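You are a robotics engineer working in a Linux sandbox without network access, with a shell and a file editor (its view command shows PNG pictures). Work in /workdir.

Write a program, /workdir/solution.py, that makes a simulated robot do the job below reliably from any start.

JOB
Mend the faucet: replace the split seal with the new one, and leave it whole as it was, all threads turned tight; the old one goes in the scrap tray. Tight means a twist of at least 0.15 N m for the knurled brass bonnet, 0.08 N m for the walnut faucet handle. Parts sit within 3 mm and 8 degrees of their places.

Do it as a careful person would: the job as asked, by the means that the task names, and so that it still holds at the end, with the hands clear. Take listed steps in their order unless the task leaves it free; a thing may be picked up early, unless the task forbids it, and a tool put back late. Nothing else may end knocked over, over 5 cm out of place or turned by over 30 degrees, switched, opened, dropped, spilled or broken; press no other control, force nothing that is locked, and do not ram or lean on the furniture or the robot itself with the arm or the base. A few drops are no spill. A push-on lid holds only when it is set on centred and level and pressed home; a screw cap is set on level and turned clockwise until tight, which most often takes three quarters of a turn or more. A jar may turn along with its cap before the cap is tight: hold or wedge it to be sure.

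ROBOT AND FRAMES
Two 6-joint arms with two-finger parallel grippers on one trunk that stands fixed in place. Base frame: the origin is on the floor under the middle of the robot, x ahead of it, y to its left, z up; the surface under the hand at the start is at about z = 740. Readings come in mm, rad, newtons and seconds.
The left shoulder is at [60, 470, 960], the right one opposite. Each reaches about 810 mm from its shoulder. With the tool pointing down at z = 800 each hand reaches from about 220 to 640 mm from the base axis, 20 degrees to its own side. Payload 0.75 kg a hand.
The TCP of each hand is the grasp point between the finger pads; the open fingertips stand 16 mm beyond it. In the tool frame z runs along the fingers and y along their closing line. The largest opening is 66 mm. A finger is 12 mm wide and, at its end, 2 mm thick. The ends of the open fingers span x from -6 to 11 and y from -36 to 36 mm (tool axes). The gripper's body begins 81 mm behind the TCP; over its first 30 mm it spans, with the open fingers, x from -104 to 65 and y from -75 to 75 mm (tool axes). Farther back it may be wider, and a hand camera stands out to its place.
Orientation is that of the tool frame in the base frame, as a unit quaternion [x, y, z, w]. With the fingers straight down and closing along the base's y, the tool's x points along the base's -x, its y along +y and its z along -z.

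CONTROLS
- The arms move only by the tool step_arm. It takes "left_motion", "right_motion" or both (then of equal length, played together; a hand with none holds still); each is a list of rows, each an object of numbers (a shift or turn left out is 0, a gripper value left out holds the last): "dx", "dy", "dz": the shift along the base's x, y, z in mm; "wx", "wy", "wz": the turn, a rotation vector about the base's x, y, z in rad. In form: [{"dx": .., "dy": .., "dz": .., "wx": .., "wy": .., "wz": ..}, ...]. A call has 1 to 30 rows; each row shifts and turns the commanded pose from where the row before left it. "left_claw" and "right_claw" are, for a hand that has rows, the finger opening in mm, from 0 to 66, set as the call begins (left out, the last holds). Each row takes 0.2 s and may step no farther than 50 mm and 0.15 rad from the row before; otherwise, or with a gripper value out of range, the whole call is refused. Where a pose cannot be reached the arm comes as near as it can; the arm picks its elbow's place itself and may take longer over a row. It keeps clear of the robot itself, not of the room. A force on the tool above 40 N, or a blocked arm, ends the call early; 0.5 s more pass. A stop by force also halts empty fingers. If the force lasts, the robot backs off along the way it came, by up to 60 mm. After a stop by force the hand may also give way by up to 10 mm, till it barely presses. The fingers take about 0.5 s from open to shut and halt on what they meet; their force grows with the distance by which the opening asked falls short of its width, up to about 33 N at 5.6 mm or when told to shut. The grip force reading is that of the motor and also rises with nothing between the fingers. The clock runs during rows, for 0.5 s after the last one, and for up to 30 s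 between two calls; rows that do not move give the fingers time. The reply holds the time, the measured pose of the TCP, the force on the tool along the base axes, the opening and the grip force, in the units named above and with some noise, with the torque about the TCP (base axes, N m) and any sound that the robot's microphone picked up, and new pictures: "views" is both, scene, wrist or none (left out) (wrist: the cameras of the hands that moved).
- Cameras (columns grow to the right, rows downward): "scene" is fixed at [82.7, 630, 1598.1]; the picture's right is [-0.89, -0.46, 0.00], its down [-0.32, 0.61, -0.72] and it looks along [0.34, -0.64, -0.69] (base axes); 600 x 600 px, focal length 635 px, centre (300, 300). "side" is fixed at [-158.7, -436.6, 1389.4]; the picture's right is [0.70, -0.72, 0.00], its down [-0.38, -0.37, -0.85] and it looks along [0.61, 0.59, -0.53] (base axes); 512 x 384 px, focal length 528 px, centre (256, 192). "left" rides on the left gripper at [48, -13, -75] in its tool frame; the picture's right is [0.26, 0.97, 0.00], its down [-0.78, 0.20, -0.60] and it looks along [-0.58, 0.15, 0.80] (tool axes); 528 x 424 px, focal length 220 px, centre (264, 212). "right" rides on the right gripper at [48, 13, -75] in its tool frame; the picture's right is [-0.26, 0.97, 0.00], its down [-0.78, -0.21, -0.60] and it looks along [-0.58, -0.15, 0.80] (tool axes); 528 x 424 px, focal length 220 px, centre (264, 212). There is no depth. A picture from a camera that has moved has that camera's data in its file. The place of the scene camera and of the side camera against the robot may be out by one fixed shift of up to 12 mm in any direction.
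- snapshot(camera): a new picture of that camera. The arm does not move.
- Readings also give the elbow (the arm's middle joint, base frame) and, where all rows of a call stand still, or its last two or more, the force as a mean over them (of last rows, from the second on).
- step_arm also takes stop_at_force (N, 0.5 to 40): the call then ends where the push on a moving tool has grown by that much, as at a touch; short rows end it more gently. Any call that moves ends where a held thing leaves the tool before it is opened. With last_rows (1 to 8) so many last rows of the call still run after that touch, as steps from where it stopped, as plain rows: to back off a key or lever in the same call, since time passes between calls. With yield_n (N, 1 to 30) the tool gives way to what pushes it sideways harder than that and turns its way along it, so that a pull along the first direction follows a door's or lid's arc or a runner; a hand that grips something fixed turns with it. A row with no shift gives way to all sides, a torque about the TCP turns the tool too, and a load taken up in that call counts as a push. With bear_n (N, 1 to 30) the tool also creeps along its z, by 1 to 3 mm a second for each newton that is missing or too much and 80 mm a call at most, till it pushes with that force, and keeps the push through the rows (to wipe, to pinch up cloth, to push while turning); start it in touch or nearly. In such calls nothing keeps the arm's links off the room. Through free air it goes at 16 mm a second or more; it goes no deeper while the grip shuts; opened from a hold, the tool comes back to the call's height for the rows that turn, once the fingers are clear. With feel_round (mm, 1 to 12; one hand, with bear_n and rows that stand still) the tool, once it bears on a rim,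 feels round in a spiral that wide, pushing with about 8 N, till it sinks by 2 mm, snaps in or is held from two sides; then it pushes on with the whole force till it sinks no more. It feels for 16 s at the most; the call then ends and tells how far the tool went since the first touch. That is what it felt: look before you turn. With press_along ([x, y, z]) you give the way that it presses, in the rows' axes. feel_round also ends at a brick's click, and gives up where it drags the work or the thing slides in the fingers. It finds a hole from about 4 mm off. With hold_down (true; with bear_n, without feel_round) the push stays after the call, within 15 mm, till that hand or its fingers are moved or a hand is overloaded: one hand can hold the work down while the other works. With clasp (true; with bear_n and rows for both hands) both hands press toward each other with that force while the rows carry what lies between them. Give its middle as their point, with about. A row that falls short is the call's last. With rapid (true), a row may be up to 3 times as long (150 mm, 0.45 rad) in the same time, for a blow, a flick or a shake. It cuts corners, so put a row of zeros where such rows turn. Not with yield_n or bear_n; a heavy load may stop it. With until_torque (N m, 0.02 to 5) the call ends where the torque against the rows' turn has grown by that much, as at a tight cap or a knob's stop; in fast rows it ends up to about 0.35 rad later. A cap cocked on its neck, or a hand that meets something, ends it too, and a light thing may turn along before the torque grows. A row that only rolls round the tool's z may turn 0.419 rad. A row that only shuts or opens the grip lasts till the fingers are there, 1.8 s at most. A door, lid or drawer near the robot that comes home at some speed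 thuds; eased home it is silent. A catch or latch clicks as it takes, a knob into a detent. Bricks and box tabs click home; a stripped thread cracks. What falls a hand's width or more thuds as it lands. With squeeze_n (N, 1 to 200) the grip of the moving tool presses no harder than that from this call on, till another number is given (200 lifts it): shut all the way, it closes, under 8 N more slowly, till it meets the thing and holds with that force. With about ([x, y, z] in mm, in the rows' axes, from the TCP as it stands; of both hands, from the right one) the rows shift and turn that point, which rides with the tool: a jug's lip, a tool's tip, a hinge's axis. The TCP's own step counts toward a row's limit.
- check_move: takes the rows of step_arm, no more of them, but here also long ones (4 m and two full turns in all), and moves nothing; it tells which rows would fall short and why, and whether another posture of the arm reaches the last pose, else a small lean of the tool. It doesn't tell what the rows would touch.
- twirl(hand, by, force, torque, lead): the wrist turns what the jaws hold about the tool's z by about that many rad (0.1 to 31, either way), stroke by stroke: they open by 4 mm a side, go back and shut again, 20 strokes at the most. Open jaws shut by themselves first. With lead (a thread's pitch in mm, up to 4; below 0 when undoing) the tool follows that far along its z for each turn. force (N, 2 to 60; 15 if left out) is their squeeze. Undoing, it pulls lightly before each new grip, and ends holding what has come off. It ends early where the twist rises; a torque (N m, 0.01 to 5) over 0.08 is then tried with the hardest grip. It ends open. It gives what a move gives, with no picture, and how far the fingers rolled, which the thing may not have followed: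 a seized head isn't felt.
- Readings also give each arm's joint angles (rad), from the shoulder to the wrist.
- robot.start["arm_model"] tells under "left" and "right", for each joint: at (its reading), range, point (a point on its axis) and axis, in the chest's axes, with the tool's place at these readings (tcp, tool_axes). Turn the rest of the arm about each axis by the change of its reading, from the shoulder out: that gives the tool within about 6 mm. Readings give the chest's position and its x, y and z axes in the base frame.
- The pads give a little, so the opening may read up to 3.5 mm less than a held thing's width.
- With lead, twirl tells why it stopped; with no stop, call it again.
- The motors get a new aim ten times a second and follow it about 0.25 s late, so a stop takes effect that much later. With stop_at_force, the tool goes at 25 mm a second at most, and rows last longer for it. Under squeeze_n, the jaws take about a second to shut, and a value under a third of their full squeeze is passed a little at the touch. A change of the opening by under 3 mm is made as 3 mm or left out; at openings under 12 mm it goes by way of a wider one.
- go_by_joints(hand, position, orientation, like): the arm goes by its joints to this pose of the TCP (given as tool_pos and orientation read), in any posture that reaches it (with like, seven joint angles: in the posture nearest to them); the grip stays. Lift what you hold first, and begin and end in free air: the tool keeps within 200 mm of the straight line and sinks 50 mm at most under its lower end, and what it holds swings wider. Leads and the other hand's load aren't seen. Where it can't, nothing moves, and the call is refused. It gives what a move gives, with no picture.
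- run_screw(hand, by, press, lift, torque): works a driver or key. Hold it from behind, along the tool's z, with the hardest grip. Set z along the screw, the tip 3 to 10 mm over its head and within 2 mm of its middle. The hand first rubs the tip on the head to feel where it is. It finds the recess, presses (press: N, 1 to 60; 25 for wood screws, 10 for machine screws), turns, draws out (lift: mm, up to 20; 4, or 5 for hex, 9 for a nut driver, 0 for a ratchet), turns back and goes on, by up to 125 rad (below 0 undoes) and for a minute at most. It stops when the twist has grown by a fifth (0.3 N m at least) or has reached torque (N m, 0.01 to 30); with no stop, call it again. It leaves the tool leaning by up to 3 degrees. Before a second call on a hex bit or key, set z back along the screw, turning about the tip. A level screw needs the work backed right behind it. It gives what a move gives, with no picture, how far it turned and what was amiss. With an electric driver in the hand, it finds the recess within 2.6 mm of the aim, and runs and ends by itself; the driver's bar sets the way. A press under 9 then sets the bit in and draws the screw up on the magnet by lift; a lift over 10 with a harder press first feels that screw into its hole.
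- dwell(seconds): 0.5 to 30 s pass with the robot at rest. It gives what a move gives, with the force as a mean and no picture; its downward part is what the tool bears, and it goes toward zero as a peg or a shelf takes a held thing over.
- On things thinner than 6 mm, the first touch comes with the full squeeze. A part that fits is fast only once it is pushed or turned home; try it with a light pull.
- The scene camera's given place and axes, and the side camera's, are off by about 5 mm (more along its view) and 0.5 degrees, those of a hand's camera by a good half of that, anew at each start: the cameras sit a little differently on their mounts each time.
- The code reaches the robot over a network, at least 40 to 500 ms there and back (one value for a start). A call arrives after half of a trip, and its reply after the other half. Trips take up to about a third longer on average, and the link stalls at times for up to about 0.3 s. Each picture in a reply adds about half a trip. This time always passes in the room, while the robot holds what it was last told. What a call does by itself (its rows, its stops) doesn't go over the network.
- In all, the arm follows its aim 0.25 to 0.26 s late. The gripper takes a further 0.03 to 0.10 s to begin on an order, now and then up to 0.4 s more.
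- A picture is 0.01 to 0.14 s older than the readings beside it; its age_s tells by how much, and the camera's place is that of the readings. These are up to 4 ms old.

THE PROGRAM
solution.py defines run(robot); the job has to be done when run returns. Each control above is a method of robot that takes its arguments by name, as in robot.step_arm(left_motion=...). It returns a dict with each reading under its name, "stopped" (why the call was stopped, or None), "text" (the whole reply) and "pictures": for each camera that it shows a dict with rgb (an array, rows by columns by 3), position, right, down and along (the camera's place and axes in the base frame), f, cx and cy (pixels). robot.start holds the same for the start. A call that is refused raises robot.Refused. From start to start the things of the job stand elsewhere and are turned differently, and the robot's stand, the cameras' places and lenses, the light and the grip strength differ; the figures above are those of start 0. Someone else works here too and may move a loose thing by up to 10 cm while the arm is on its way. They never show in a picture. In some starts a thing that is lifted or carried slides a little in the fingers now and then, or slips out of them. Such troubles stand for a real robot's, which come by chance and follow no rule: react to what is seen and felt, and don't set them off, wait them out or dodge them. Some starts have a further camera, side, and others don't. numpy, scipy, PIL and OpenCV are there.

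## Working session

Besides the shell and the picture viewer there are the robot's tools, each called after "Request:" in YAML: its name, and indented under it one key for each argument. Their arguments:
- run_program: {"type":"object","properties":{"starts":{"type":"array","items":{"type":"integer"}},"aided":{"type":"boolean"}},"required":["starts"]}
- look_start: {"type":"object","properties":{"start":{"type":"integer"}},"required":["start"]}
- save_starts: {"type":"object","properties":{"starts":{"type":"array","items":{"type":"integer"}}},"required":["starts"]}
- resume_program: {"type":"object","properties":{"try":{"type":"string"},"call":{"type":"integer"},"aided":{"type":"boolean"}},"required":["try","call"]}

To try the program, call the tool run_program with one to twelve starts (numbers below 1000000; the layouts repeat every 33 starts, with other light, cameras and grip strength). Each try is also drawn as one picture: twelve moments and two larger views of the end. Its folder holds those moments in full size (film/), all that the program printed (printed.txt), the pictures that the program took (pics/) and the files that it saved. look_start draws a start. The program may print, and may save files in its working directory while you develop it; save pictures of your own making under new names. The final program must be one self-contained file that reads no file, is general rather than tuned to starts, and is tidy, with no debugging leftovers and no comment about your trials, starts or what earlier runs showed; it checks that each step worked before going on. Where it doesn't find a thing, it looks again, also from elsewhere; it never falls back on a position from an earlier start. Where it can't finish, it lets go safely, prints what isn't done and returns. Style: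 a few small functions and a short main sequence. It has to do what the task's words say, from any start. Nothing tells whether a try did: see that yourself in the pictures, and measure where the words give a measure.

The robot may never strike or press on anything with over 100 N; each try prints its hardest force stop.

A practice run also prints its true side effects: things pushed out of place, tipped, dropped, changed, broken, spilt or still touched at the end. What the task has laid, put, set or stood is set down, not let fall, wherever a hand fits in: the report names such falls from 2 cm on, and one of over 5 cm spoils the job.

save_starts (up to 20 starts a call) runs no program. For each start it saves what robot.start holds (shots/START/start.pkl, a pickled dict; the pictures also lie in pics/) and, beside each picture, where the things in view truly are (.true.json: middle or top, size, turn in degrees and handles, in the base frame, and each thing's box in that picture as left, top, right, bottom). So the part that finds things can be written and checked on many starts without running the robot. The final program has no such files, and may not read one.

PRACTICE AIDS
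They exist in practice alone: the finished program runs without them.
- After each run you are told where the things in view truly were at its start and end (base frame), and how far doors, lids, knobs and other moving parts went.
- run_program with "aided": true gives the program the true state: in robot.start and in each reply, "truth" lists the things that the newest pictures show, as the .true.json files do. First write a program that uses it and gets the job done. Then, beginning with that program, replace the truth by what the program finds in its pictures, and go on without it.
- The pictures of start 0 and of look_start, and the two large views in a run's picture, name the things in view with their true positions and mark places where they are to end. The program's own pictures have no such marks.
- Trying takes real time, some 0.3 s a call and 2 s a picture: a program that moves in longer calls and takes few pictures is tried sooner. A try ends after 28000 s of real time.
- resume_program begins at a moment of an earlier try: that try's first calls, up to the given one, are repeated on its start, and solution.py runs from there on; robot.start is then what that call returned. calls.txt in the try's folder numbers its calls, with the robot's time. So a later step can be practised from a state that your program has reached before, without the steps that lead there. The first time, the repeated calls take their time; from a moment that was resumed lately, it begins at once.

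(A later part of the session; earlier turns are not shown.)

```bash
cd /workdir && sed -n 609,722p runs/017_start16/notes.txt | cut -c1-190
```

```text
379 ## put bonnet t=816
380 move l [  0.   0. 158.   0.  -0.] miss [-0.3 -2.   7. ] way 011101 dq [  2.8  -6.4 -12.7   0.8  12.3  10. ] Fz 2.00 tw -0.02 w 30.80
381 view 78 put bonnet
381 plate 164 164
381 errors 19 med 0.11 [ 0.6  1.7 -0.6] [-0.   0.1 -3.8 -0.4  0.3  0.7 -1.   4.1] [ 3.3 -3.6 -3.2] [ 0.2 -0.1  0. ]
381 hold bonnet stay 0.62 [ 0.2 -0.2  0.2] lean -0.12 at [  0.4   1.9 151.4] truly [  1.   2. 151.] tilt 1
381 hold bonnet moved 0.62 [ 0.3 -0.3  0.3] lean -0.48 at [  0.4   1.7 151.5] truly [  1.   2. 151.] tilt 1
382 move l [  0.   0. 123.   0.  -0.] miss [-0.8 -0.7  2.1] way 111101 dq [ 1.9  0.7 -8.4  0.5 11.6 -1.8] Fz 3.50 tw 0.06 w 30.80
383 move l [  0.   0. 123.   0.  -0.] miss [ 0.2 -0.7  2. ] way 111101 dq [  0.5   3.3 -12.8   0.5  13.3  -2.4] Fz 2.90 tw 0.03 w 30.80
384 move l [  0.   0. 123.   0.  -0.] miss [-0.9 -0.1 -0.1] way 111101 dq [ 1.7  3.1 -5.1 -0.8  8.4 -1.6] Fz 4.20 tw 0.01 w 30.80
385 move l [  0.   0. 123.   0.  -0.] miss [ 0.8  1.2 -0. ] way 111101 dq [-2.9  2.1 -3.7  0.4  5.4 -3.9] Fz 3.90 tw 0.07 w 30.80
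386 move l [  0.   0. 123.   0.  -0.] miss [ 0.4  0.5 -0.4] way 111101 dq [-1.4  3.3 -4.5  0.4  4.9 -4.2] Fz 3.60 tw -0.01 w 30.80
386 approach 5 [ 0.4  0.5 -0.4] lead [ -5.5 -26.5 -17.5  -2.7  -9.9 -16.5] [-3.7 -4.  -0.7  0.5  1.   6.3]
387 view 79 put bonnet
387 hold bonnet stay 0.62 [-0.1 -0.2  0.4] lean 0.13 at [ -0.5  -0.7 123.6] truly [  0.  -1. 123.] tilt 1
387 hold bonnet moved 0.62 [-0.2 -0.2  0.5] lean 0.28 at [ -0.5  -0.6 123.6] truly [  0.  -1. 123.] tilt 1
388 move l [  0.    0.  118.3   0.   -0. ] miss [ 1.  -0.  -0.3] way 111101 dq [-1.6  5.9 -9.6  0.5  7.5 -4.5] Fz 3.30 tw -0.01 w 30.80
389 move l [  0.    0.  113.3   0.   -0. ] miss [-0.2  1.1 -1.4] way 111101 dq [-1.7  2.6  0.1  1.2  2.9 -5. ] Fz 4.50 tw 0.07 w 30.80
390 move l [  0.    0.  108.2   0.   -0. ] miss [ 0.   0.4 -0.8] way 111101 dq [-1.9  4.  -4.3  3.3  5.3 -4.2] Fz 3.30 tw 0.02 w 30.80
391 move l [  0.    0.  103.1   0.   -0. ] miss [ 0.6 -0.2 -1.1] way 111101 dq [ -1.5   9.1 -12.6   2.1  11.   -3.6] Fz 4.10 tw 0.02 w 30.80
392 move l [ 0.   0.  98.1  0.  -0. ] miss [-0.5  0.5 -0.9] way 111101 dq [-0.8  4.6 -5.2  2.2  8.1 -3.1] Fz 4.00 tw 0.02 w 30.80
393 move l [ 0.  0. 93.  0. -0.] miss [ 0.5  0.  -2.1] way 111101 dq [-1.   6.8 -4.7  0.7  1.7 -2.9] Fz 4.00 tw 0.03 w 30.80
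393 ## screw bonnet t=845
394 move l [ 0.   0.  92.6 -1.6 -0. ] miss [ 0.1 -0.  -1.7] way 101000 dq [ 0.3  6.  -4.8 -1.   3.2 15.9] Fz -3.00 tw 0.08 w 30.80
395 claw 49.20 200 w 48.80 0.10
396 move l [ 0.   0.  94.4  1.6 -0. ] miss [-0.1  0.7 -2.5] way 011101 dq [-3.1  5.3 -0.8  5.5  0.9  0.4] Fz 4.40 tw -0.01 w 48.80
397 claw 0 200 w 30.40 32.50
398 move l [ 0.   0.  91.3 -1.6 -0. ] miss [ 0.2  0.1 -1.6] way 111000 dq [-0.6  2.9  0.5  0.7 -2.6 10.7] Fz 7.00 tw 0.07 w 30.40
399 claw 49.20 200 w 49.20 0.10
400 move l [ 0.   0.  92.9  1.6 -0. ] miss [-0.9  0.1 -1.4] way 111101 dq [-0.8  5.2 -4.5  4.7  6.6  3.6] Fz 4.30 tw -0.03 w 49.20
401 claw 0 200 w 30.40 32.70
402 move l [ 0.   0.  90.3 -1.6 -0. ] miss [-0.  -0.3 -1.5] way 101000 dq [ 0.9  2.6  0.7 -1.1 -3.3 14.8] Fz 0.30 tw 0.04 w 30.20
403 claw 49.20 200 w 49.20 0.10
404 move l [ 0.   0.  91.8  1.6 -0. ] miss [-0.8  0.1 -0.3] way 011101 dq [-0.9  0.4  0.4  4.4  2.1  3.7] Fz 3.40 tw -0.02 w 49.20
405 claw 0 200 w 30.60 32.70
406 move l [ 0.   0.  88.8 -1.6 -0. ] miss [ 0.4  0.2 -1.8] way 101000 dq [-0.7  1.1  4.3 -0.3 -7.4 11. ] Fz -0.40 tw 0.08 w 30.40
407 claw 49.20 200 w 49.40 0.00
408 move l [ 0.   0.  90.6  1.6 -0. ] miss [ 0.1 -0.1 -0.9] way 011101 dq [-1.8  4.1 -4.2  4.5  3.   4.6] Fz 3.60 tw -0.02 w 49.40
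409 claw 0 200 w 30.80 32.30
410 move l [ 0.   0.  88.  -1.6 -0. ] miss [ 0.7  0.8 -1.5] way 101000 dq [-0.4  2.7  0.5 -3.9 -2.3 20.7] Fz 2.60 tw 0.04 w 30.40
411 claw 49.20 200 w 49.40 0.00
412 move l [ 0.   0.  89.5  1.6 -0. ] miss [-0.8  0.3  0.8] way 011101 dq [-2.3 -6.   7.9  7.  -4.6  0.7] Fz 4.10 tw -0.06 w 49.40
413 claw 0 200 w 30.80 33.00
414 move l [ 0.   0.  86.2 -1.6 -0. ] miss [ 0.5  0.5 -1.8] way 101000 dq [ 0.2  6.7 -5.6 -3.9  4.2 14.9] Fz -4.30 tw 0.08 w 30.40
415 claw 49.20 200 w 49.40 0.00
416 move l [ 0.   0.  88.1  1.6 -0. ] miss [ 1.2 -1.3  1.4] way 011101 dq [-1.9  1.5 -7.8  5.1  2.9 -2.2] Fz 2.90 tw -0.03 w 49.40
417 claw 0 200 w 30.60 33.10
418 STOP stopped in row 11 (left hand): the torque grew by the amount asked; the commanded pose is now the measured one [ 0.2 -0.  87.8  0.4 -0. ] 30.40 | time_s: 954.0 left_tool_pos: [422.6
418 move l [ 0.   0.  85.4 -1.6 -0. ] miss [-0.2  0.  -2.4] way 101000 dq [    2.6    -4.4    16.6     2.7   -15.5 -1999.8] Fz 1.80 tw -0.18 w 30.40
419 move l [ 0.   0.  87.8  0.3 -0. ] miss [-0.2  0.2  0.1] way 001100 dq [  1.2   2.2  -4.2  -2.7   6.4 -31.4] Fz -3.00 tw 0.22 w 30.40
420 move l [ 0.   0.  87.7  0.3 -0. ] miss [-0.1  0.3  0. ] way 001100 dq [  1.4   1.4  -2.5  -3.4   4.  -47.1] Fz -4.90 tw 0.32 w 30.40
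421 move l [ 0.   0.  87.7  0.2 -0. ] miss [ 0.1  0.2 -0. ] way 001100 dq [  3.    2.5  -4.5  -7.6   5.3 -45. ] Fz -5.50 tw 0.43 w 30.40
422 move l [ 0.   0.  87.8  0.1 -0. ] miss [0.3 0.1 0. ] way 001100 dq [  3.1   1.9  -3.4  -8.2   3.3 -54. ] Fz -6.50 tw 0.53 w 30.40
423 move l [ 0.   0.  87.7  0.1 -0. ] miss [ 0.5 -0.1 -0. ] way 001100 dq [  4.    2.   -3.7 -10.5   2.5 -60.3] Fz -4.70 tw 0.48 w 30.40
424 move l [ 0.   0.  87.8 -0.  -0. ] miss [ 0.8 -0.2 -0. ] way 001100 dq [  5.7   1.5  -2.8 -15.4  -0.  -61.5] Fz -5.60 tw 0.52 w 30.40
425 move l [ 0.   0.  87.8 -0.1 -0. ] miss [ 1.  -0.5 -0.1] way 001100 dq [  6.7   1.7  -2.9 -17.5  -1.4 -64.4] Fz -6.80 tw 0.58 w 30.40
426 move l [ 0.   0.  87.9 -0.2 -0. ] miss [ 1.2 -0.5  0.1] way 001100 dq [  8.1   1.4  -3.  -21.5  -1.8 -69.8] Fz -3.50 tw 0.73 w 30.60
427 claw 49.20 200 w 49.60 0.00
428 move l [ 0.   0.  87.8  1.6 -0. ] miss [-5.8  0.9 -7. ] way 011101 dq [ -1.2   4.5  16.8  19.3  -6.1 -33.9] Fz 4.80 tw -0.02 w 49.60
429 claw 0 200 w 30.40 32.80
430 STOP stopped in row 3 (left hand): the torque grew by the amount asked; the commanded pose is now the measured one [-1.1 -0.9 86.3  1.6  0. ] 30.40 | time_s: 973.1 left_tool_pos: [423.3,
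430 move l [ 0.   0.  83.7 -1.6 -0. ] miss [ 1.1  0.9 -2.6] way 101000 dq [   10.1    -2.6    14.1    11.9   -18.5 -3145.1] Fz 2.70 tw -0.30 w 30.40
431 move l [ 0.   0.  86.3  1.5 -0. ] miss [ 1.3  1.4 -0.1] way 001100 dq [ -2.1   2.3  -4.1  -3.6   3.7 -62.1] Fz -2.90 tw 0.37 w 30.40
432 move l [ 0.   0.  86.3  1.4 -0. ] miss [ 1.8  1.6 -0.1] way 010110 dq [ -0.5   2.9  -4.9  -9.7   3.3 -71.4] Fz -5.20 tw 0.52 w 30.40
433 move l [ 0.   0.  86.5  1.3 -0. ] miss [ 2.   1.5 -0.1] way 010110 dq [  1.1  -0.2   0.6 -13.5  -3.6 -61.4] Fz -5.40 tw 0.50 w 30.80
434 move l [ 0.   0.  86.6  1.3 -0. ] miss [ 1.9  1.3 -0.3] way 010110 dq [  1.2   0.2   0.5 -12.7  -3.8 -56.8] Fz -5.50 tw 0.49 w 31.00
435 move l [ 0.   0.  86.9  1.2 -0. ] miss [1.5 0.7 0.1] way 010110 dq [  3.2  -3.2   5.2 -14.1  -9.  -46.7] Fz -4.70 tw 0.33 w 31.20
436 move l [ 0.   0.  86.8  1.1 -0. ] miss [ 0.7  0.4 -0.4] way 010110 dq [  5.7  -5.7  11.5 -16.4 -15.1 -38.1] Fz -4.90 tw 0.17 w 31.20
437 move l [ 0.   0.  87.2  1.1 -0. ] miss [-0.3  0.1 -0.2] way 010110 dq [  7.6  -9.3  17.1 -16.8 -18.5 -21.2] Fz -6.30 tw 0.14 w 30.80
438 move l [ 0.   0.  87.4  1.  -0. ] miss [-0.9 -0.1 -0.2] way 010110 dq [  9.  -11.3  20.8 -17.3 -21.5 -17.3] Fz -5.50 tw 0.06 w 30.40
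439 claw 49.20 200 w 49.20 0.10
440 move l [ 0.   0.  87.6  1.6 -0. ] miss [-6.6  3.3 -5.4] way 011101 dq [  4.6   6.2   7.5  -0.8  15.3 -38.4] Fz 2.70 tw 0.03 w 49.20
441 claw 0 200 w 30.80 33.10
442 STOP stopped in row 3 (left hand): the torque grew by the amount asked; the commanded pose is now the measured one [-2.  -1.6 86.   1.5 -0. ] 30.40 | time_s: 991.0 left_tool_pos: [424.3,
442 move l [ 0.   0.  83.6 -1.6 -0. ] miss [ 2.   1.6 -2.4] way 101000 dq [   23.9    -1.6    11.3    -9.7   -13.2 -3056.6] Fz 5.60 tw -0.15 w 30.40
443 move l [ 0.   0.  86.   1.4 -0. ] miss [1.9 1.6 0.1] way 001000 dq [ -3.1   1.6  -3.4  -3.9   1.4 -52.3] Fz 1.10 tw 0.45 w 30.40
444 move l [ 0.   0.  85.9  1.3 -0. ] miss [ 2.1  1.4 -0.2] way 010010 dq [ -2.6  -1.1   2.5  -4.9  -6.9 -66.9] Fz -5.20 tw 0.56 w 30.40
445 move l [ 0.   0.  86.1  1.3 -0. ] miss [ 2.   1.  -0.5] way 010010 dq [ -0.9   0.3   1.   -6.8  -5.8 -49.8] Fz -5.00 tw 0.46 w 30.80
446 move l [ 0.   0.  86.7  1.2 -0. ] miss [ 1.7  0.8 -0.1] way 010010 dq [  1.2  -4.4   8.   -9.8 -12.8 -39.1] Fz -4.90 tw 0.35 w 31.20
447 move l [ 0.   0.  86.8  1.1 -0. ] miss [ 1.4  0.5 -0.4] way 010010 dq [  2.1  -2.8   6.1 -10.  -10.8 -33.1] Fz -5.20 tw 0.28 w 31.20
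448 move l [ 0.   0.  87.2  1.1 -0. ] miss [ 0.7  0.3 -0.2] way 010010 dq [  3.3  -3.1   6.1 -10.3  -8.6 -18.9] Fz -4.00 tw 0.19 w 31.00
449 move l [ 0.   0.  87.4  1.  -0. ] miss [-0.4  0.  -0.5] way 010010 dq [  5.3  -6.4  13.  -10.7 -13.4   1.6] Fz -7.50 tw 0.05 w 30.40
450 move l [ 0.   0.  87.9  0.9 -0. ] miss [-1.2 -0.   0.1] way 010010 dq [  6.2  -5.9  10.1 -10.   -8.  -17.5] Fz -8.50 tw 0.18 w 30.40
451 claw 49.20 200 w 49.20 0.00
452 move l [ 0.   0.  87.8  1.6 -0. ] miss [-7.6  2.5 -5.9] way 011001 dq [  3.4   7.7   6.6   7.6  16.2 -25.1] Fz 4.30 tw -0.04 w 49.20
453 claw 0 200 w 30.40 32.80
454 STOP stopped in row 4 (left hand): the torque grew by the amount asked; the commanded pose is now the measured one [-1.1 -0.5 86.   1.4 -0. ] 30.40 | time_s: 1008.8 left_tool_pos: [428.3
454 move l [ 0.   0.  83.5 -1.6 -0. ] miss [ 1.1  0.5 -2.5] way 101000 dq [   37.2   -10.     26.7    -5.3   -25.  -2950.8] Fz 5.30 tw -0.21 w 30.40
455 move l [ 0.   0.  86.   1.3 -0. ] miss [0.9 0.7 0.1] way 001000 dq [ -1.1   0.8  -1.8  -1.8  -0.5 -53.9] Fz 1.80 tw 0.39 w 30.40
456 move l [ 0.   0.  85.9  1.3 -0. ] miss [ 0.4  0.1 -0.1] way 010010 dq [  0.7   3.1  -5.3  -2.2   2.8 -52.1] Fz -7.00 tw 0.37 w 30.40
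457 move l [ 0.   0.  86.   1.2 -0. ] miss [-1.3 -0.5 -0.3] way 010010 dq [ 3.6  1.  -0.8 -2.4  2.7 -6.8] Fz -6.30 tw -0.00 w 29.80
458 move l [ 0.   0.  86.3  1.1 -0. ] miss [-2.6 -0.7 -0.3] way 010010 dq [  5.7  -1.2   3.1  -2.    1.3 -18. ] Fz -8.40 tw 0.08 w 29.20
459 move l [ 0.   0.  86.6  1.  -0. ] miss [-3.6 -0.9 -0.2] way 010010 dq [  9.1  -3.8   7.6  -6.1  -1.2 -19.1] Fz -7.80 tw 0.12 w 28.60
460 move l [ 0.   0.  86.9  1.  -0. ] miss [-5.  -1.2 -0.1] way 010010 dq [  9.9  -3.9   7.4  -2.5   2.2 -31. ] Fz -7.60 tw 0.26 w 28.00
461 STOP stopped in row 1 (left hand): the held thing left the tool; the commanded pose is now the measured one [12.3  1.3 90.2  1.   0. ] 0.00 | time_s: 1017.6 left_tool_pos: [442.2, 115.7,
461 TROUBLE the left arm was stopped (stopped in row 1 (left hand): the held thing left the tool; the commanded pose is now the measured one) truly [ 0.  0. 90.]
462 claw 38 200 w 38.00 0.00
463 move l [ 12.3   1.3 120.2   1.    0. ] miss [-7.9  2.9 -5.6] way 100011 dq [ 6.  -3.  24.6  0.6  2.4 -8.8] Fz -7.60 tw -0.00 w 38.00
463 ## take bonnet t=1020
463 stance 0 1.60
464 claw 49.20 200 w 49.00 0.20
465 move l [ 21.1   3.1 160.    1.    0. ] miss [-7.3  2.  -5.9] way 100011 dq [ 6.5 -8.2 34.2  0.2 -7.6 -7.4] Fz -6.40 tw 0.04 w 49.00
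467 move l [  0.   0. 140.   0.   0.] miss [-1.7 -3.3  5.7] way 111100 dq [  6.7   0.8 -20.9   0.6  22.7  15. ] Fz 4.10 tw 0.03 w 49.00
468 view 80 take bonnet
468 plate 162 164
468 errors 20 med 0.12 [ 0.7  1.7 -0.5] [-0.   0.1 -3.8 -0.4  0.3  0.7 -1.   4.1] [ 3.3 -3.6 -3.2] [ 0.2 -0.1  0. ]
468 on stem bonnet [55.3 56.  53.9 46.5] [ 1.6 -0.8 92.8] truly [ 0.  0. 90.]
469 move l [ 0.   0.  98.8  0.   0. ] miss [-0.9 -2.4  0.4] way 111100 dq [  4.1   9.7 -19.1   1.2  18.1  15.4] Fz 4.00 tw 0.03 w 49.00
470 move l [ 0.   0.  92.8 -1.6  0. ] miss [-1.8 -0.2  0.7] way 111100 dq [  2.4   5.2 -12.    0.9  20.1   9. ] Fz 5.40 tw 0.05 w 49.00
471 claw 0 200 w 30.40 33.10
472 STOP stopped in row 18 (left hand): the held thing left the tool; the commanded pose is now the measured one [-21.5  11.7  93.8   0.4  -0.1] 0.00 | time_s: 1041.2 left_tool_pos: [400.1, 
472 TROUBLE the left arm was stopped (stopped in row 18 (left hand): the held thing left the tool; the commanded pose is now the measured one) truly [ 0.  0. 90.]
473 claw 38 200 w 38.00 0.00
474 move l [-21.5  11.7 123.8   0.4  -0.1] miss [-4.4  7.1 -1.6] way 000111 dq [ -4.9 -13.4  29.9   2.4   0.8 -10.3] Fz -7.00 tw -0.11 w 38.00
```

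```bash
cd /workdir && grep -n '## take bonnet' runs/017_start0/notes.txt | head -3; awk '/## take bonnet/{c++} c==1' runs/017_start0/notes.txt | cut -c1-170 | grep -v claw | head -60
```

```text
107:67 ## take bonnet t=160
162:116 ## take bonnet t=314
178:127 ## take bonnet t=338
67 ## take bonnet t=160
67 stance 0 1.60
69 move l [  0.   0. 135.   0.   0.] miss [0.8 0.1 2.5] way 111000 dq [-1.6 -4.  -1.1  1.4  0.3  1.1] Fz 3.10 tw 0.00 w 49.40
70 view 13 take bonnet
70 plate 159 161
70 errors 10 med 0.11 [-9.7 26.2  0.2] [-0.1 -0.2  3.9  0.5 -0.8 -0.  -1.2 -4.3] [ 1.8  0.2 -0.8] [-0.  0. -0.]
70 on stem bonnet [49.1 51.9 47.  40.9] [ 2.2 -0.8 92.1] truly [ 0.  0. 90.]
71 move l [ 0.  0. 96.  0.  0.] miss [0.8 0.1 0.4] way 111000 dq [-1.7 -1.   0.4  1.4 -2.4  1.1] Fz 5.00 tw -0.01 w 49.40
72 move l [ 0.   0.  90.  -1.6  0. ] miss [ 2.2 -0.8  2.7] way 111000 dq [-1.8 -5.8  1.7  0.4 -8.6  3.3] Fz 2.30 tw 0.05 w 49.40
74 move l [  0.    0.  101.8   1.6   0. ] miss [ 0.3 -0.  10.8] way 000111 dq [  0.3 -14.1 -10.4  -1.8  20.1   4.3] Fz -23.10 tw -0.02 w 30.40
75 move l [ 0.   0.  91.8  1.6  0. ] miss [-0.   0.1  0.7] way 011101 dq [ 0.5 -1.  -0.5 -1.5  1.5  1.8] Fz 9.20 tw -0.03 w 30.20
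77 move l [ 0.   0.  90.8 -1.6  0. ] miss [0.1 0.2 0.7] way 111000 dq [-2.3  1.2 -4.9  4.8  5.8 -2.7] Fz 4.10 tw -0.01 w 49.20
79 move l [  0.    0.  102.6   1.6   0. ] miss [ 0.3 -0.  11.9] way 000111 dq [ -0.  -12.3 -17.6  -0.9  28.   -6.1] Fz -22.70 tw 0.02 w 30.20
80 move l [ 0.   0.  92.6  1.6  0. ] miss [-0.  -0.   1.9] way 011101 dq [-0.1 -1.2 -4.3  0.3  6.3 -5.5] Fz 6.90 tw 0.01 w 30.20
82 move l [ 0.   0.  91.6 -1.6  0. ] miss [-0.1  0.1  0.8] way 111000 dq [-0.8 -2.5  2.1  1.9 -0.8 -0.5] Fz 3.70 tw -0.02 w 49.20
84 move l [  0.    0.  103.4   1.6   0. ] miss [ 0.4 -0.3 12.6] way 000111 dq [  0.8 -14.5 -15.7  -2.   25.8  -2.3] Fz -22.50 tw 0.00 w 30.20
85 move l [ 0.   0.  93.4  1.6  0. ] miss [-0.1 -0.3  2.6] way 011101 dq [ 0.9 -3.9 -1.5 -0.8  3.6 -2.5] Fz 8.10 tw 0.01 w 30.20
87 move l [ 0.   0.  92.4 -1.6  0. ] miss [0.3 0.3 0.5] way 111000 dq [-0.8  2.2 -5.7  0.3  6.   2.4] Fz 4.60 tw 0.01 w 49.20
89 move l [  0.    0.  104.3   1.6   0. ] miss [-0.2 -0.5 11.1] way 000111 dq [  0.5 -10.8 -17.6   1.1  27.3  -3.2] Fz -20.80 tw 0.00 w 30.40
90 move l [ 0.   0.  94.3  1.6  0. ] miss [-0.5 -0.6  1.2] way 011101 dq [ 0.2 -1.7 -0.9  2.9  2.3 -5.7] Fz 8.40 tw 0.02 w 30.20
92 move l [ 0.   0.  93.3 -1.6  0. ] miss [ 0.5 -0.3  3.7] way 111000 dq [-0.9 -7.   0.4  1.8  0.9  6.5] Fz 1.60 tw 0.01 w 49.20
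94 move l [  0.    0.  105.1   1.6   0. ] miss [ 0.2 -0.1 11.4] way 000111 dq [  0.5 -10.4 -19.2  -1.5  29.6   1.8] Fz -19.00 tw -0.04 w 30.20
95 move l [ 0.   0.  95.1  1.6  0. ] miss [-0.2 -0.1  1.4] way 011101 dq [ 0.5  0.7 -5.9 -0.4  7.9 -3. ] Fz 4.90 tw -0.01 w 30.20
97 move l [ 0.   0.  94.1 -1.6  0. ] miss [0.8 0.2 2.3] way 111000 dq [-2.  -5.9  3.2  1.7 -2.9  5.5] Fz 2.30 tw 0.02 w 49.20
99 move l [  0.    0.  105.9   1.6   0. ] miss [ 0.2 -1.3  7.8] way 000111 dq [  1.2  -8.5 -10.6   0.8  13.6   0.2] Fz -7.50 tw -0.03 w 30.40
100 move l [ 0.   0.  95.9  1.6  0. ] miss [-0.4 -0.4  2. ] way 011101 dq [  1.4   2.2 -11.2  -1.1  13.5   0.8] Fz 4.80 tw 0.00 w 30.40
102 move l [ 0.   0.  94.9 -1.6  0. ] miss [-0.5  0.  -0.9] way 111000 dq [-1.7 -0.7  4.3  5.6 -3.3 -2.1] Fz 3.90 tw 0.04 w 49.40
104 move l [  0.    0.  106.    1.6   0. ] miss [ 0.7 -0.3  8.3] way 000111 dq [ -0.1  -6.  -16.9  -0.9  21.1  -3.5] Fz -8.80 tw -0.02 w 30.40
105 move l [ 0.   0.  96.   1.6  0. ] miss [ 0.4 -0.2  1.5] way 011101 dq [-0.4  1.3 -7.6  0.3  7.1 -4.1] Fz 3.70 tw -0.02 w 30.40
107 move l [ 0.   0.  95.  -1.6  0. ] miss [0.8 1.  0.1] way 111000 dq [-4.1 -3.   5.1  4.5 -4.4 -6.1] Fz 4.00 tw 0.01 w 49.40
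109 move l [  0.    0.  106.    1.6   0. ] miss [ 1.  -0.5  7.3] way 000111 dq [ -0.3  -3.6 -18.   -0.8  19.8  -1. ] Fz -7.30 tw -0.05 w 30.80
110 move l [ 0.   0.  96.   1.6  0. ] miss [0.1 0.2 1.4] way 011101 dq [-0.2  1.1 -6.8 -0.4  8.3 -5.5] Fz 1.90 tw 0.01 w 30.80
112 move l [ 0.   0.  95.  -1.6  0. ] miss [0.2 0.4 0.9] way 111000 dq [-3.6 -4.5  5.6  7.2 -4.4 -3.5] Fz 3.40 tw 0.06 w 48.80
114 STOP stopped in row 25 (left hand): the held thing left the tool; the commanded pose is now the measured one [-20.8 -17.7  92.6   1.5  -0. ] 0.00 | time_s: 311.5 left
114 TROUBLE the left arm was stopped (stopped in row 25 (left hand): the held thing left the tool; the commanded pose is now the measured one) truly [ 0.  0. 95.]
116 move l [-20.8 -17.7 122.6   1.5  -0. ] miss [-0.7  0.5 -4.1] way 000111 dq [ 0.2  5.4  3.8  0.  -2.9 -1.9] Fz -2.10 tw -0.00 w 38.00
```

```bash
cd /workdir && sed -n 134,212p runs/017_start6/notes.txt | cut -c1-170 | grep -v 'view\|plate\|errors'
```

```text
95 move l [  0.    0.  106.    1.6   0. ] miss [ 1.8  1.3 10.6] way 000111 dq [ -0.6 -22.4   3.4  -8.7   7.   -8.9] Fz -21.10 tw -0.06 w 30.40
96 move l [ 0.   0.  96.   1.6  0. ] miss [1.2 1.3 0.7] way 011101 dq [  0.5 -10.1  15.9  -9.4 -15.9 -11.4] Fz 6.30 tw -0.02 w 30.40
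97 claw 49.20 200 w 49.30 0.10
98 move l [ 0.   0.  95.  -1.6  0. ] miss [0.8 0.9 0.2] way 111000 dq [ -7.    2.   -4.7  11.7   6.5 -14.5] Fz 1.90 tw 0.00 w 49.30
99 claw 0 200 w 31.00 26.80
100 move l [  0.    0.  106.    1.6   0. ] miss [2.3 0.5 2.4] way 000111 dq [  0.6  -9.2   8.3 -11.1 -11.6 -14.4] Fz -9.90 tw -0.00 w 31.00
101 move l [  0.    0.  108.7   0.   -0. ] miss [ 0.9 -0.4  1. ] way 110010 dq [ -3.6  -8.7  12.1   6.4 -16.2 -13.4] Fz -1.40 tw 0.07 w 31.00
102 move l [  0.    0.  113.7   0.   -0. ] miss [0.3 0.8 0. ] way 100010 dq [ -4.8 -13.3  23.6   8.  -23.9  -6.5] Fz -6.40 tw 0.04 w 31.00
103 move l [  0.    0.  118.7   0.   -0. ] miss [ 1.1 -0.3  2.8] way 100010 dq [ -4.7 -14.8  16.8   7.9 -20.   -5.9] Fz -8.90 tw 0.04 w 31.00
104 move l [  0.    0.  123.8   0.   -0. ] miss [0.7 0.6 3.1] way 100010 dq [ -4.7 -16.5  18.6   6.9 -17.4  -2.2] Fz -8.30 tw -0.00 w 31.00
105 move l [  0.    0.  128.8   0.   -0. ] miss [-0.2  0.1  2.4] way 100010 dq [ -2.6 -16.3  20.5   6.7 -19.3   1.1] Fz -8.00 tw -0.01 w 31.00
106 move l [  0.    0.  133.9   0.   -0. ] miss [ 0.  -0.1  3.1] way 100010 dq [ -2.6 -15.5  16.9   6.6 -16.4   1.8] Fz -8.30 tw -0.03 w 31.00
107 move l [  0.    0.  138.9   0.   -0. ] miss [-0.5  0.3  1.3] way 100010 dq [ -2.7 -15.   22.    7.2 -20.2   2. ] Fz -8.70 tw -0.05 w 31.00
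108 move l [  0.    0.  143.9   0.   -0. ] miss [-0.1  0.3  1.4] way 100010 dq [ -2.8 -15.7  22.7   6.2 -21.9   4. ] Fz -8.30 tw -0.01 w 31.00
109 move l [  0.   0. 149.   0.  -0.] miss [ 0.8 -0.1  1.3] way 100010 dq [ -3.2 -14.   19.9   5.  -22.7   1.9] Fz -8.20 tw -0.03 w 31.00
110 move l [  0.   0. 154.   0.  -0.] miss [ 0.9 -0.1  2.2] way 100010 dq [ -3.  -16.3  21.1   4.  -23.4   1.5] Fz -7.70 tw -0.06 w 31.00
111 hold bonnet stay 0.61 [ 0.9 -0.1 -0.4] lean 0.04 at [ -0.3  -0.5 151.3] truly [  1.   0. 151.] tilt 1
111 hold bonnet moved 0.61 [ 1.2 -0.  -0.8] lean -0.21 at [ -0.   -0.8 150.9] truly [  1.   0. 151.] tilt 1
111 ## set bonnet t=278
112 move l [ -2. 132. 110.   0.  -0.] miss [ 1.8  0.9 -0.8] way 011001 dq [ -8.9  -4.3   9.7   9.  -17.4 -28.5] Fz 5.10 tw 0.01 w 31.00
113 free 0.99
113 hold bonnet stay 0.57 [ 0.7  0.  -0.4] lean -0.05 at [ -3.3 130.6 110.1] truly [ -2. 131. 110.] tilt 1
113 hold bonnet moved 0.57 [ 1.   0.  -0.6] lean -0.44 at [ -3.1 130.4 109.9] truly [ -2. 131. 110.] tilt 1
114 move l [ -2. 132.  30.   0.  -0.] miss [ 0.9  2.3 -1. ] way 011001 dq [ -6.7  -7.1  17.3   2.9 -22.7 -15.6] Fz 3.70 tw -0.08 w 31.00
115 free 0.46
115 hold bonnet stay 0.58 [ 0.7  0.  -0.3] lean -0.09 at [ -2.4 129.7  30.4] truly [ -2. 130.  30.] tilt 1
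115 hold bonnet moved 0.58 [ 2.   0.1 -0.6] lean -2.57 at [ -1.4 128.9  30.2] truly [ -2. 130.  30.] tilt 1
116 move l [ -2. 132.   9.   0.  -0.] miss [ 1.7  1.2 -1.2] way 011001 dq [ -6.4  -2.5  10.2   3.7 -19.4 -15.9] Fz 3.20 tw -0.00 w 31.00
117 move l [ -2.  132.   -1.5   0.   -0. ] miss [ 1.   0.5 -1.9] way 011001 dq [ -3.6  -0.4   9.4   2.6 -20.  -16.1] Fz 9.50 tw 0.09 w 31.00
117 set bonnet [ -3.  131.5   0.4   0.   -0. ] truly [ -3. 131.   0.] tilt 1
118 claw 49.20 200 w 49.00 0.00
119 move l [ -2.  132.   46.5   0.   -0. ] miss [ 0.8  1.1 -3. ] way 000011 dq [ -5.2   2.8   7.5   4.6 -15.3 -17.8] Fz -7.00 tw 0.03 w 49.00
120 find bonnet guess [ -2. 132.] score 0.61 [ -2.6 130.8   0. ] truly [ -3. 132.   0.]
120 ## take friction ring t=291
120 stance 0 1.60
121 claw 37.40 200 w 38.00 0.00
122 move l [  0.   0. 154.   0.   0.] miss [ 2.7 -2.1  4. ] way 111100 dq [ -1.9  -6.4  -2.4   0.6 -10.2  -4.5] Fz 0.90 tw -0.00 w 38.00
123 on stem friction ring [51.9 53.5 51.1 43.  41.2] [ -0.6   0.2 112.7] truly [  0.   0. 109.]
124 move l [  0.    0.  112.7   0.    0. ] miss [-2.   2.3  1.1] way 111100 dq [ -0.1 -15.3  23.9   1.1 -11.7  -4.7] Fz 5.00 tw -0.03 w 38.00
125 move l [  0.    0.  112.7   0.    0. ] miss [-0.9 -2.2  1.8] way 111100 dq [  3.4  -6.9   6.1   1.4 -10.8   1.1] Fz 1.30 tw 0.01 w 38.00
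126 move l [  0.    0.  112.7   0.    0. ] miss [ 0.9 -0.7  1. ] way 111100 dq [ -1.3  -9.2  13.    2.  -18.6  -7.9] Fz 3.00 tw 0.03 w 38.00
127 move l [  0.    0.  112.7   0.    0. ] miss [ 1.6 -0.1 -0.3] way 111100 dq [ -2.4  -7.2  14.    0.  -20.7  -6.5] Fz 2.70 tw -0.04 w 38.00
128 move l [  0.    0.  112.7   0.    0. ] miss [-0.1  0.3  0.8] way 111100 dq [ -1.  -10.3  15.7   2.  -15.7  -5.8] Fz 0.90 tw 0.03 w 38.00
128 approach 5 [-0.1  0.3  0.8] lead [ -4.8 -27.1 -18.   -5.3   1.7 -10. ] [ -4.2  -3.8 -10.7   2.5   0.2   3.6]
130 claw 0 20 w 18.30 16.30
131 move l [  0.    0.  117.7   0.   -0. ] miss [ 0.5  1.  -0.2] way 110110 dq [ -1.   -7.8  14.5  -2.1 -13.8  -3.3] Fz 0.00 tw -0.03 w 18.30
132 move l [  0.    0.  122.9   0.   -0. ] miss [0.5 1.  0.5] way 100110 dq [ -2.1 -11.5  18.6   0.4 -17.9  -4.1] Fz -6.20 tw 0.03 w 18.30
133 move l [  0.    0.  128.1   0.   -0. ] miss [0.6 0.5 2.8] way 100110 dq [ -1.6 -11.8  11.3   0.3 -10.2  -3.3] Fz -7.20 tw 0.01 w 18.30
134 move l [  0.    0.  133.3   0.   -0. ] miss [0.8 0.7 2.9] way 100110 dq [ -1.7 -13.7  14.4  -0.8 -13.1   0.5] Fz -7.20 tw 0.07 w 18.30
135 move l [  0.    0.  138.4   0.   -0. ] miss [0.4 0.7 3.2] way 100110 dq [ -1.3 -17.3  19.8  -0.1 -17.5   1.8] Fz -7.20 tw 0.01 w 18.30
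136 move l [  0.    0.  143.6   0.   -0. ] miss [0.6 0.6 4.2] way 100110 dq [ -2.3 -18.1  17.8   1.6 -15.5   3. ] Fz -7.90 tw 0.00 w 18.30
136 WIGGLE
137 move l [  0.    0.  143.6   0.   -0. ] miss [-1.3  0.4 -1.5] way 101000 dq [ -0.9 -13.6  28.9   5.9 -27.1  -6.2] Fz -0.50 tw 0.06 w 18.30
138 move l [  0.    0.  148.8   0.   -0. ] miss [-1.5 -1.4  0.5] way 100010 dq [  1.5  -9.5  14.9   5.9 -16.8  -1.9] Fz -7.00 tw 0.01 w 18.30
139 move l [  0.   0. 154.   0.  -0.] miss [-1.5 -1.4  1.4] way 100010 dq [  0.9 -11.4  15.1   7.6 -16.2  -3.6] Fz -6.70 tw 0.05 w 18.30
140 hold friction ring stay 0.52 [-0.1  0.2 -3.1] lean 0.13 at [  1.7   1.7 149.3] truly [  3.   2. 149.] tilt 1
140 hold friction ring moved 0.53 [ 0.7  0.3 -5.2] lean 0.69 at [  2.3   1.2 147.2] truly [  3.   2. 149.] tilt 1
140 ## set friction ring t=323
141 move l [-150.    84.   110.    -2.1   -0. ] miss [-2.7  1.5 -4.7] way 111001 dq [ -1.1   8.9   5.5  12.   -2.5 -25. ] Fz 1.10 tw 0.02 w 18.30
142 free 1.00
142 hold friction ring stay 0.60 [-0.4  0.1 -2.1] lean -0.14 at [-146.9   82.9  111.2] truly [-147.   84.  110.] tilt 1
142 hold friction ring moved 0.61 [ 0.2  0.2 -3.2] lean -1.93 at [-147.5   82.9  110.1] truly [-147.   84.  110.] tilt 1
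143 move l [-150.    84.    30.    -2.1   -0. ] miss [-2.1  0.7 -3.3] way 011001 dq [ -1.8   9.2  -0.7  15.9   0.6 -28.1] Fz 3.90 tw -0.00 w 18.30
144 free 0.68
144 hold friction ring stay 0.57 [-0.6  0.1 -2.5] lean -0.19 at [-147.2   83.2   30.9] truly [-148.   84.   30.] tilt 1
144 hold friction ring moved 0.58 [ 0.6  0.3 -4.1] lean -4.25 at [-148.4   83.1   29.3] truly [-148.   84.   30.] tilt 1
145 move l [-150.    84.     9.    -2.1   -0. ] miss [-2.   1.2 -2.5] way 011001 dq [ -3.8   5.2   3.   20.2  -2.2 -38.4] Fz 4.60 tw 0.06 w 18.30
146 move l [-150.    84.    -1.5   -2.1   -0. ] miss [-0.7  1.8 -4.2] way 011001 dq [ -5.   11.7  -1.2  12.6  -0.6 -24.8] Fz 14.30 tw -0.05 w 18.30
```

```bash
cd /workdir && ls runs/017_start0 | head; sed -n 108,118p runs/017_start0/calls.txt | cut -c1-400; tail -30 runs/017_start0/printed.txt | cut -c1-300; cat dev/e7.py | head -120
```

```text
calls.txt
film
film.png
notes.txt
pics
printed.txt
solution.py
views.pkl
108 289.3 s step_arm
109 295.3 s step_arm
110 296.4 s step_arm
111 297.6 s step_arm
112 303.7 s step_arm
113 305.7 s step_arm
114 311.5 s step_arm
115 312.8 s step_arm
116 314.0 s step_arm
117 315.2 s step_arm
118 316.6 s step_arm
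Trying again: the left arm was stopped (stopped in row 25 (left hand): the held thing left the tool; the commanded pose is now the measured one)
Trying again: the left arm was stopped (stopped in row 20 (left hand): the held thing left the tool; the commanded pose is now the measured one)
Trying again: the left arm was stopped (stopped in row 19 (left hand): the force on the tool passed its limit at 54 N (the readings are from after the stop); the commanded pose is now the measured one)
Trying again: the left arm was stopped (stopped in row 19 (left hand): the force on the tool passed its limit at 56 N (the readings are from after the stop); the commanded pose is now the measured one)
Trying again: the left arm was stopped (stopped in row 25 (left hand): the held thing left the tool; the commanded pose is now the measured one)
Trying again: the left arm was stopped (stopped in row 25 (left hand): the held thing left the tool; the commanded pose is now the measured one)
Traceback (most recent call last):
  File "solution.py", line 1240, in run
    try: _run(Proxy(robot))
         ~~~~^^^^^^^^^^^^^^
  File "solution.py", line 1201, in run
    persist(job, step, part)
    ~~~~~~~^^^^^^^^^^^^^^^^^
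  File "solution.py", line 1190, in persist
    raise Trouble("giving up on the " + part.name)
<run_path>.Trouble: giving up on the bonnet

cpu 22 s, 19 views
NAMES={HANDLE:'walnut faucet handle',BONNET:'knurled brass bonnet',RING:'white friction ring',OLD_SEAL:'split seal',NEW_SEAL:'new seal',SCRAP:'scrap tray'}
F0=np.zeros(3)
def true(part):
    t=TRUTH[NAMES[part]]; return np.r_[t['centre'][:2],t['foot_top_z'][0]]-F0
def lift(arm, height, point):
    pose=np.r_[arm.at(point)[:2],height,arm.pose[3:]]
    while arm.joints(pose,point) is None: pose[:2]+=10*unit(arm.shoulder()[:2]-pose[:2])
    return pose
def travel(arm,table,pose,point):
    height=(228 if HANDLE in table.mounted else 160)
    if arm.at(point)[2]<height-10: arm.move(lift(arm,height,point),point)
    over=np.r_[pose[:2],max(height,pose[2]),pose[3:]]
    while arm.joints(over,point) is None: over[:2]+=10*unit(arm.shoulder()[:2]-over[:2])
    arm.move(over,point); 
    if arm.lost: arm.jump(arm.pose)
    arm.move(pose,point)
def stance(arm,part):
    for tilt,span in [(0,1.6),(.07,1.3),(.14,1.1),(.21,1.0),(.28,.9),(.35,.8)]:
        poses=[(0,0,STEM_TOP+22,0,tilt)]+[(0,0,part.seat+16,s*span,tilt) for s in(-1,1) if part.torque]
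        if all(arm.joints(np.array(p,float),part.point(tilt)) is not None for p in poses): return tilt,span
    raise Trouble('reach')
def draw_off(arm,part,point):
    while arm.at(point)[2]<STEM_TOP+3:
        arm.move([0,0,arm.at(point)[2]+7,*arm.pose[3:]],point,free=False,step=4)
    arm.move([0,0,STEM_TOP+15,*arm.pose[3:]],point); tag('held '+part.name); arm.look()
def unscrew(arm,table,part):
    tag('unscrew '+part.name)
    tilt,span=stance(arm,part); point=part.point(tilt); z=part.seat; note('stance',tilt,span)
    arm.claw(part.opening+6); travel(arm,table,np.array([0,0,z+45,0,tilt]),point); learn_from(arm,arm.look())
    arm.move([0,0,z,0,tilt],point); arm.look()
    for stroke in range(20):
        arm.settle([0,0,z,-span,tilt],point,1.3,3); arm.claw(0); h=arm.at(point)[2]
        if stroke==0:
            for a in (.03,.06,.1,.15,.2,.3,.45,.6): arm.move([0,0,z,-span+a,tilt],point,free=False)
        z+=1.6*span/np.pi
        arm.move([0,0,z,span,tilt],point,free=False)
        arm.move([0,0,z+7,span,tilt],point,free=False); rise=arm.at(point)[2]-h; note('stroke',stroke,'rise',rise)
        if rise>4: break
        arm.move([0,0,z,span,tilt],point,free=False); arm.claw(part.opening)
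    table.mounted.remove(part)
    arm.move([0,0,arm.at(point)[2]+2,0,tilt],point,free=False)
    draw_off(arm,part,point); return tilt
def take_ring(arm,table,part):
    tag('take '+part.name)
    tilt,span=stance(arm,part); point=part.point(tilt)
    arm.claw(part.opening); travel(arm,table,np.array([0,0,STEM_TOP+8,0,tilt]),point); learn_from(arm,arm.look())
    arm.settle([0,0,part.seat,0,tilt],point,.8,8); arm.look(); arm.claw(0,part.force); arm.look()
    draw_off(arm,part,point); return tilt
def set_down(arm,table,part,tilt,spot,tilts=None):
    tag('set '+part.name); point=part.point(tilt)
    cost,pose=plan(arm,spot,tilts or [tilt],lambda t:point,part.opening,table.obstacles(but=SCRAP if tilts else part)); note('plan',cost,pose)
    travel(arm,table,pose+[0,0,40,0,0],point); arm.look()
    arm.move(pose+[0,0,8,0,0],point); arm.move(pose-[0,0,2,0,0],point,free=False,step=3); arm.look(); arm.claw(part.opening)
    arm.move(pose+[0,0,45,0,0],point); tag('stands '+part.name); arm.look(); table.places[part]=spot; note('truly',true(part),'wanted',spot)
def pick(arm,table,part,tilts):
    tag('pick '+part.name); place=true(part); place[2]=0
    cost,pose=plan(arm,place,tilts,part.point,part.opening,table.obstacles(but=part)); note('plan',cost,pose); point=part.point(pose[4])
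    arm.claw(part.opening); travel(arm,table,pose+[0,0,45,0,0],point); arm.look(); pose[:2]=true(part)[:2]
    arm.move(pose+[0,0,12,0,0],point); arm.settle(pose,point,.9); arm.look(); arm.claw(0,part.force); arm.move(pose+[0,0,40,0,0],point); tag('held '+part.name); arm.look()
    del table.places[part]; table.clear(place); return pose[4]
def put_on(arm,table,part,tilt):
    tag('put '+part.name); point=part.point(tilt)
    travel(arm,table,np.array([0,0,STEM_TOP+15,0,tilt]),point); learn_from(arm,arm.look())
    arm.settle([0,0,STEM_TOP+3,0,tilt],point,.8); arm.look(); note('truly',true(part),'thought',arm.at(point))
    end=part.seat+(3 if part.torque else -2)
    while True:
        z=max(arm.at(point)[2]-7,end); miss=arm.move([0,0,z,0,tilt],point,free=False,step=3)
        if z==end or miss[2]<-4: break
    arm.look(); note('truly',true(part),'thought',arm.at(point))
def leave(arm,part,tilt):
    point=part.point(tilt); arm.claw(part.opening); arm.move([0,0,part.seat+45,*arm.pose[3:]],point); tag('on '+part.name); arm.look(); note('truly',true(part))
def screw(arm,table,part,tilt):
    tag('screw '+part.name); point=part.point(tilt); span=stance(arm,part)[1]; start=0
    for stroke in range(16):
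        for a in np.linspace(start,-span,1 if stroke<4 else 12,endpoint=False)[::-1]*-1+start-span if 0 else np.linspace(start,-span,2 if stroke<5 else 13)[1:]:
            arm.move([0,0,arm.at(point)[2]-2.5,a,tilt],point,free=False)
            if abs(arm.reply['left_wrist_torque'][2])>part.torque+.2: break
        else:
            z=arm.at(point)[2]; arm.claw(part.opening); arm.settle([0,0,z,span,tilt],point,1.3,3); arm.claw(0); start=span; continue
        break
    note(arm.reply['text'][-500:]); table.mounted.append(part); leave(arm,part,tilt)
def rest(arm,table):
    travel(arm,table,np.r_[arm.shoulder()[:2]+[200,-70*arm.side()],300,0,0],np.array([0,0,TIP]))
ANY=[0,.12,-.12,.25,-.25,.38,-.38,.5]
def run(robot):
    left,right=Arm(robot,'left'),Arm(robot,'right')
    F0[:]=[*TRUTH[NAMES[HANDLE]]['centre'][:2],740]
    right.jump([250,-400,320,0,0]); left.jump([280,170,340,0.3,0])
    tag('survey'); find_faucet(left,right); table=Table(calibrate(left)); table.tray=true(SCRAP); table.places[NEW_SEAL]=true(NEW_SEAL)
    tilts={}
    for part in (HANDLE,BONNET,RING):
        tilts[part]=t=(unscrew if part.torque else take_ring)(left,table,part); set_down(left,table,part,t,free_spot(table,part,[(left,[t])]))
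    t=take_ring(left,table,OLD_SEAL); spot=table.tray+[0,0,4]; ready=False
    def change():
        nonlocal ready
        rest(left,table)
        if not ready:
            tag('survey'); right.base=shifted(left.errors[:6]*[0,0,0,0,0,0])@right.base; right.pose[:3]=right.at(); calibrate(right); ready=True
    if plan(left,spot,ANY,lambda _:OLD_SEAL.point(t),30,table.obstacles(but=SCRAP))[1] is not None: set_down(left,table,OLD_SEAL,t,spot,ANY)
    else:
        set_down(left,table,OLD_SEAL,t,free_spot(table,OLD_SEAL,[(left,[t]),(right,ANY)])); change()
        t2=pick(right,table,OLD_SEAL,ANY); set_down(right,table,OLD_SEAL,t2,spot,ANY)
    del table.places[OLD_SEAL]
    direct=[t,t+.1,t+.2]
    if plan(left,true(NEW_SEAL),direct,NEW_SEAL.point,38,table.obstacles(but=NEW_SEAL))[1] is None:
        change(); t2=pick(right,table,NEW_SEAL,ANY); set_down(right,table,NEW_SEAL,t2,free_spot(table,NEW_SEAL,[(right,[t2]),(left,direct)]))
    if ready: rest(right,table)
    t=pick(left,table,NEW_SEAL,direct); put_on(left,table,NEW_SEAL,t); leave(left,NEW_SEAL,t)
    t=pick(left,table,RING,[tilts[RING]]); put_on(left,table,RING,t); leave(left,RING,t)
    for part in (BONNET,HANDLE):
        t=pick(left,table,part,[tilts[part]]); put_on(left,table,part,t); screw(left,table,part,t)
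    rest(left,table)
```

```bash
cd /workdir && cat > solution.py <<'EOF'
import numpy as np
np.set_printoptions(precision=2,suppress=True,linewidth=200)
def run(robot):
    def show(t,r):
        b=[x for x in r.get('truth') or [] if 'bonnet' in x['name']]
        print(t,np.array(r['left_tool_pos']),'roll %.2f'%r['left_joint angles'][6],'F',np.array(r['left_ft_force']),'T',np.array(r['left_wrist_torque']),'w',r['left_width'],r['stopped'] or '',[(x['centre'],x['yaw'],x['foot_top_z']) for x in b])
    show('start',robot.start)
    for i in range(12):
        r=robot.step_arm(left_motion=[dict(wz=0.13),dict(wz=0.13),{}],views='wrist' if i%2 else 'none'); show(i,r)
        if r['stopped']: break
EOF
```

```text
(no output)
```

Request:
resume_program:
  try: "017_start0"
  call: 113
  aided: true

```text
start 0: the program ran to its end; ended at 322 s after 11 calls; force stops 0; side effects: kt bonnet is still touched; picture: runs/018_start0/film.png
truly, at the start (base frame, mm): new seal middle [318.0, -73.0, 744.0], turned 6.0 degrees; knurled brass bonnet middle [470.0, 110.0, 845.0], turned -90.0 degrees; walnut faucet handle middle [470.0, 110.0, 908.0], turned -90.0 degrees; scrap top [451.0, -19.0, 744.0], turned 6.0 degrees; peg board middle [311.0, 241.0, 751.0], turned -100.0 degrees; scrap tray middle [451.0, -19.0, 753.0], turned 6.0 degrees
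truly, at the end (base frame, mm): new seal middle [318.0, -73.0, 744.0], turned 6.0 degrees; knurled brass bonnet middle [470.0, 110.0, 850.0], turned -74.0 degrees; walnut faucet handle middle [406.0, 217.0, 782.0], turned -137.0 degrees; scrap top [451.0, -19.0, 744.0], turned 6.0 degrees; scrap tray middle [451.0, -19.0, 753.0], turned 6.0 degrees; peg board middle [311.0, 241.0, 751.0], turned -100.0 degrees; leaflet middle [679.0, 167.0, 873.0], turned -95.0 degrees
start [472.  113.3 857.3] roll -1.52 F [-13.6  11.6   1.4] T [-0.35 -0.52 -0.02] w 31.0  [([470.0, 110.0, 850.0], -77.0, [834.0, 865.0])]
0 [472.  113.2 857. ] roll -1.30 F [-11.9  11.7  -0.4] T [-0.2  -0.43 -0.34] w 30.2  [([470.0, 110.0, 850.0], -74.0, [835.0, 865.0])]
1 [473.5 116.4 856.7] roll -1.06 F [-2.7  3.5  5.3] T [-0.13 -0.24 -0.47] w 31.0  [([470.0, 110.0, 850.0], -74.0, [835.0, 865.0])]
2 [473.2 120.4 856.2] roll -0.81 F [ 1.8  2.5 11.2] T [-0.24 -0.13 -0.46] w 30.0  [([470.0, 110.0, 850.0], -74.0, [834.0, 865.0])]
3 [470.6 123.8 854.6] roll -0.55 F [ 1.9  2.7 13.6] T [ 0.25  0.04 -0.57] w 27.2  [([470.0, 110.0, 850.0], -74.0, [834.0, 865.0])]
4 [467.2 125.  854. ] roll -0.33 F [-13.2  15.7  11.3] T [-0.43 -0.56 -0.83] w 25.8  [([470.0, 110.0, 850.0], -74.0, [834.0, 865.0])]
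5 [463.8 123.1 853.2] roll -0.02 F [-14.9  15.1  11.7] T [ 0.17  0.3  -0.44] w 25.3  [([470.0, 110.0, 850.0], -74.0, [834.0, 865.0])]
6 [462.3 120.9 852.8] roll 0.19 F [-15.6  14.5  12. ] T [-0.55 -0.52 -0.81] w 25.6  [([470.0, 110.0, 850.0], -74.0, [834.0, 865.0])]
7 [459.9 117.6 852.2] roll 0.49 F [-15.5  13.6   9.2] T [-0.19 -0.1  -0.41] w 24.9  [([470.0, 110.0, 850.0], -74.0, [834.0, 865.0])]
8 [459.1 114.4 851.8] roll 0.75 F [-14.8  11.9   7.7] T [-0.02 -0.28 -0.51] w 25.3  [([470.0, 110.0, 850.0], -74.0, [834.0, 865.0])]
9 [455.1 109.1 851.4] roll 1.05 F [-14.5   9.4   9.1] T [-0.21 -0.02 -0.04] w 21.9  [([470.0, 110.0, 850.0], -74.0, [834.0, 865.0])]
10 [450.5  97.3 850.9] roll 1.33 F [ 4.4 -4.6  0.9] T [ 0.23  0.19 -0.01] w 0.0 stopped in row 3 (left hand): the held thing left the tool; the commanded pose is now the measured one [([470.0, 110.0, 850.0], -74.0, [835.0, 865.0])]
```

```bash
cd /workdir && ls runs/018_start0/pics runs/018_start0/film; cat dev/mont.py
```

```text
runs/018_start0/film:
00_0s.png
01_22s.png
02_41s.png
03_64s.png
04_89s.png
05_113s.png
06_129s.png
07_154s.png
08_188s.png
09_229s.png
10_279s.png
11_322s.png

runs/018_start0/pics:
146_left.json
146_left.png
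148_left.json
148_left.png
151_left.json
151_left.png
153_left.json
153_left.png
155_left.json
155_left.png
import sys,cv2,numpy as np,glob,os
def mont(files,out,cols=3,scale=1.0,crop=None):
    ims=[]
    for f in files:
        im=cv2.imread(f) if isinstance(f,str) else f
        if crop: im=im[crop[1]:crop[3],crop[0]:crop[2]]
        im=cv2.resize(im,None,fx=scale,fy=scale,interpolation=cv2.INTER_CUBIC if scale>1 else cv2.INTER_AREA)
        if isinstance(f,str): cv2.putText(im,os.path.basename(f)[:-4],(3,14),0,.5,(0,255,0),1)
        ims.append(im)
    h=max(i.shape[0] for i in ims); w=max(i.shape[1] for i in ims)
    ims=[cv2.copyMakeBorder(i,0,h-i.shape[0],0,w-i.shape[1],0) for i in ims]
    while len(ims)%cols: ims.append(ims[0]*0)
    cv2.imwrite(out,np.vstack([np.hstack(ims[r:r+cols]) for r in range(0,len(ims),cols)]))
if __name__=='__main__':
    import argparse
    p=argparse.ArgumentParser(); p.add_argument('files',nargs='+'); p.add_argument('-o',default='v/a.png'); p.add_argument('-c',type=int,default=3); p.add_argument('-s',type=float,default=1); p.add_argument('--crop',type=int,nargs=4)
    a=p.parse_args(); mont(a.files,a.o,a.c,a.s,a.crop)
```

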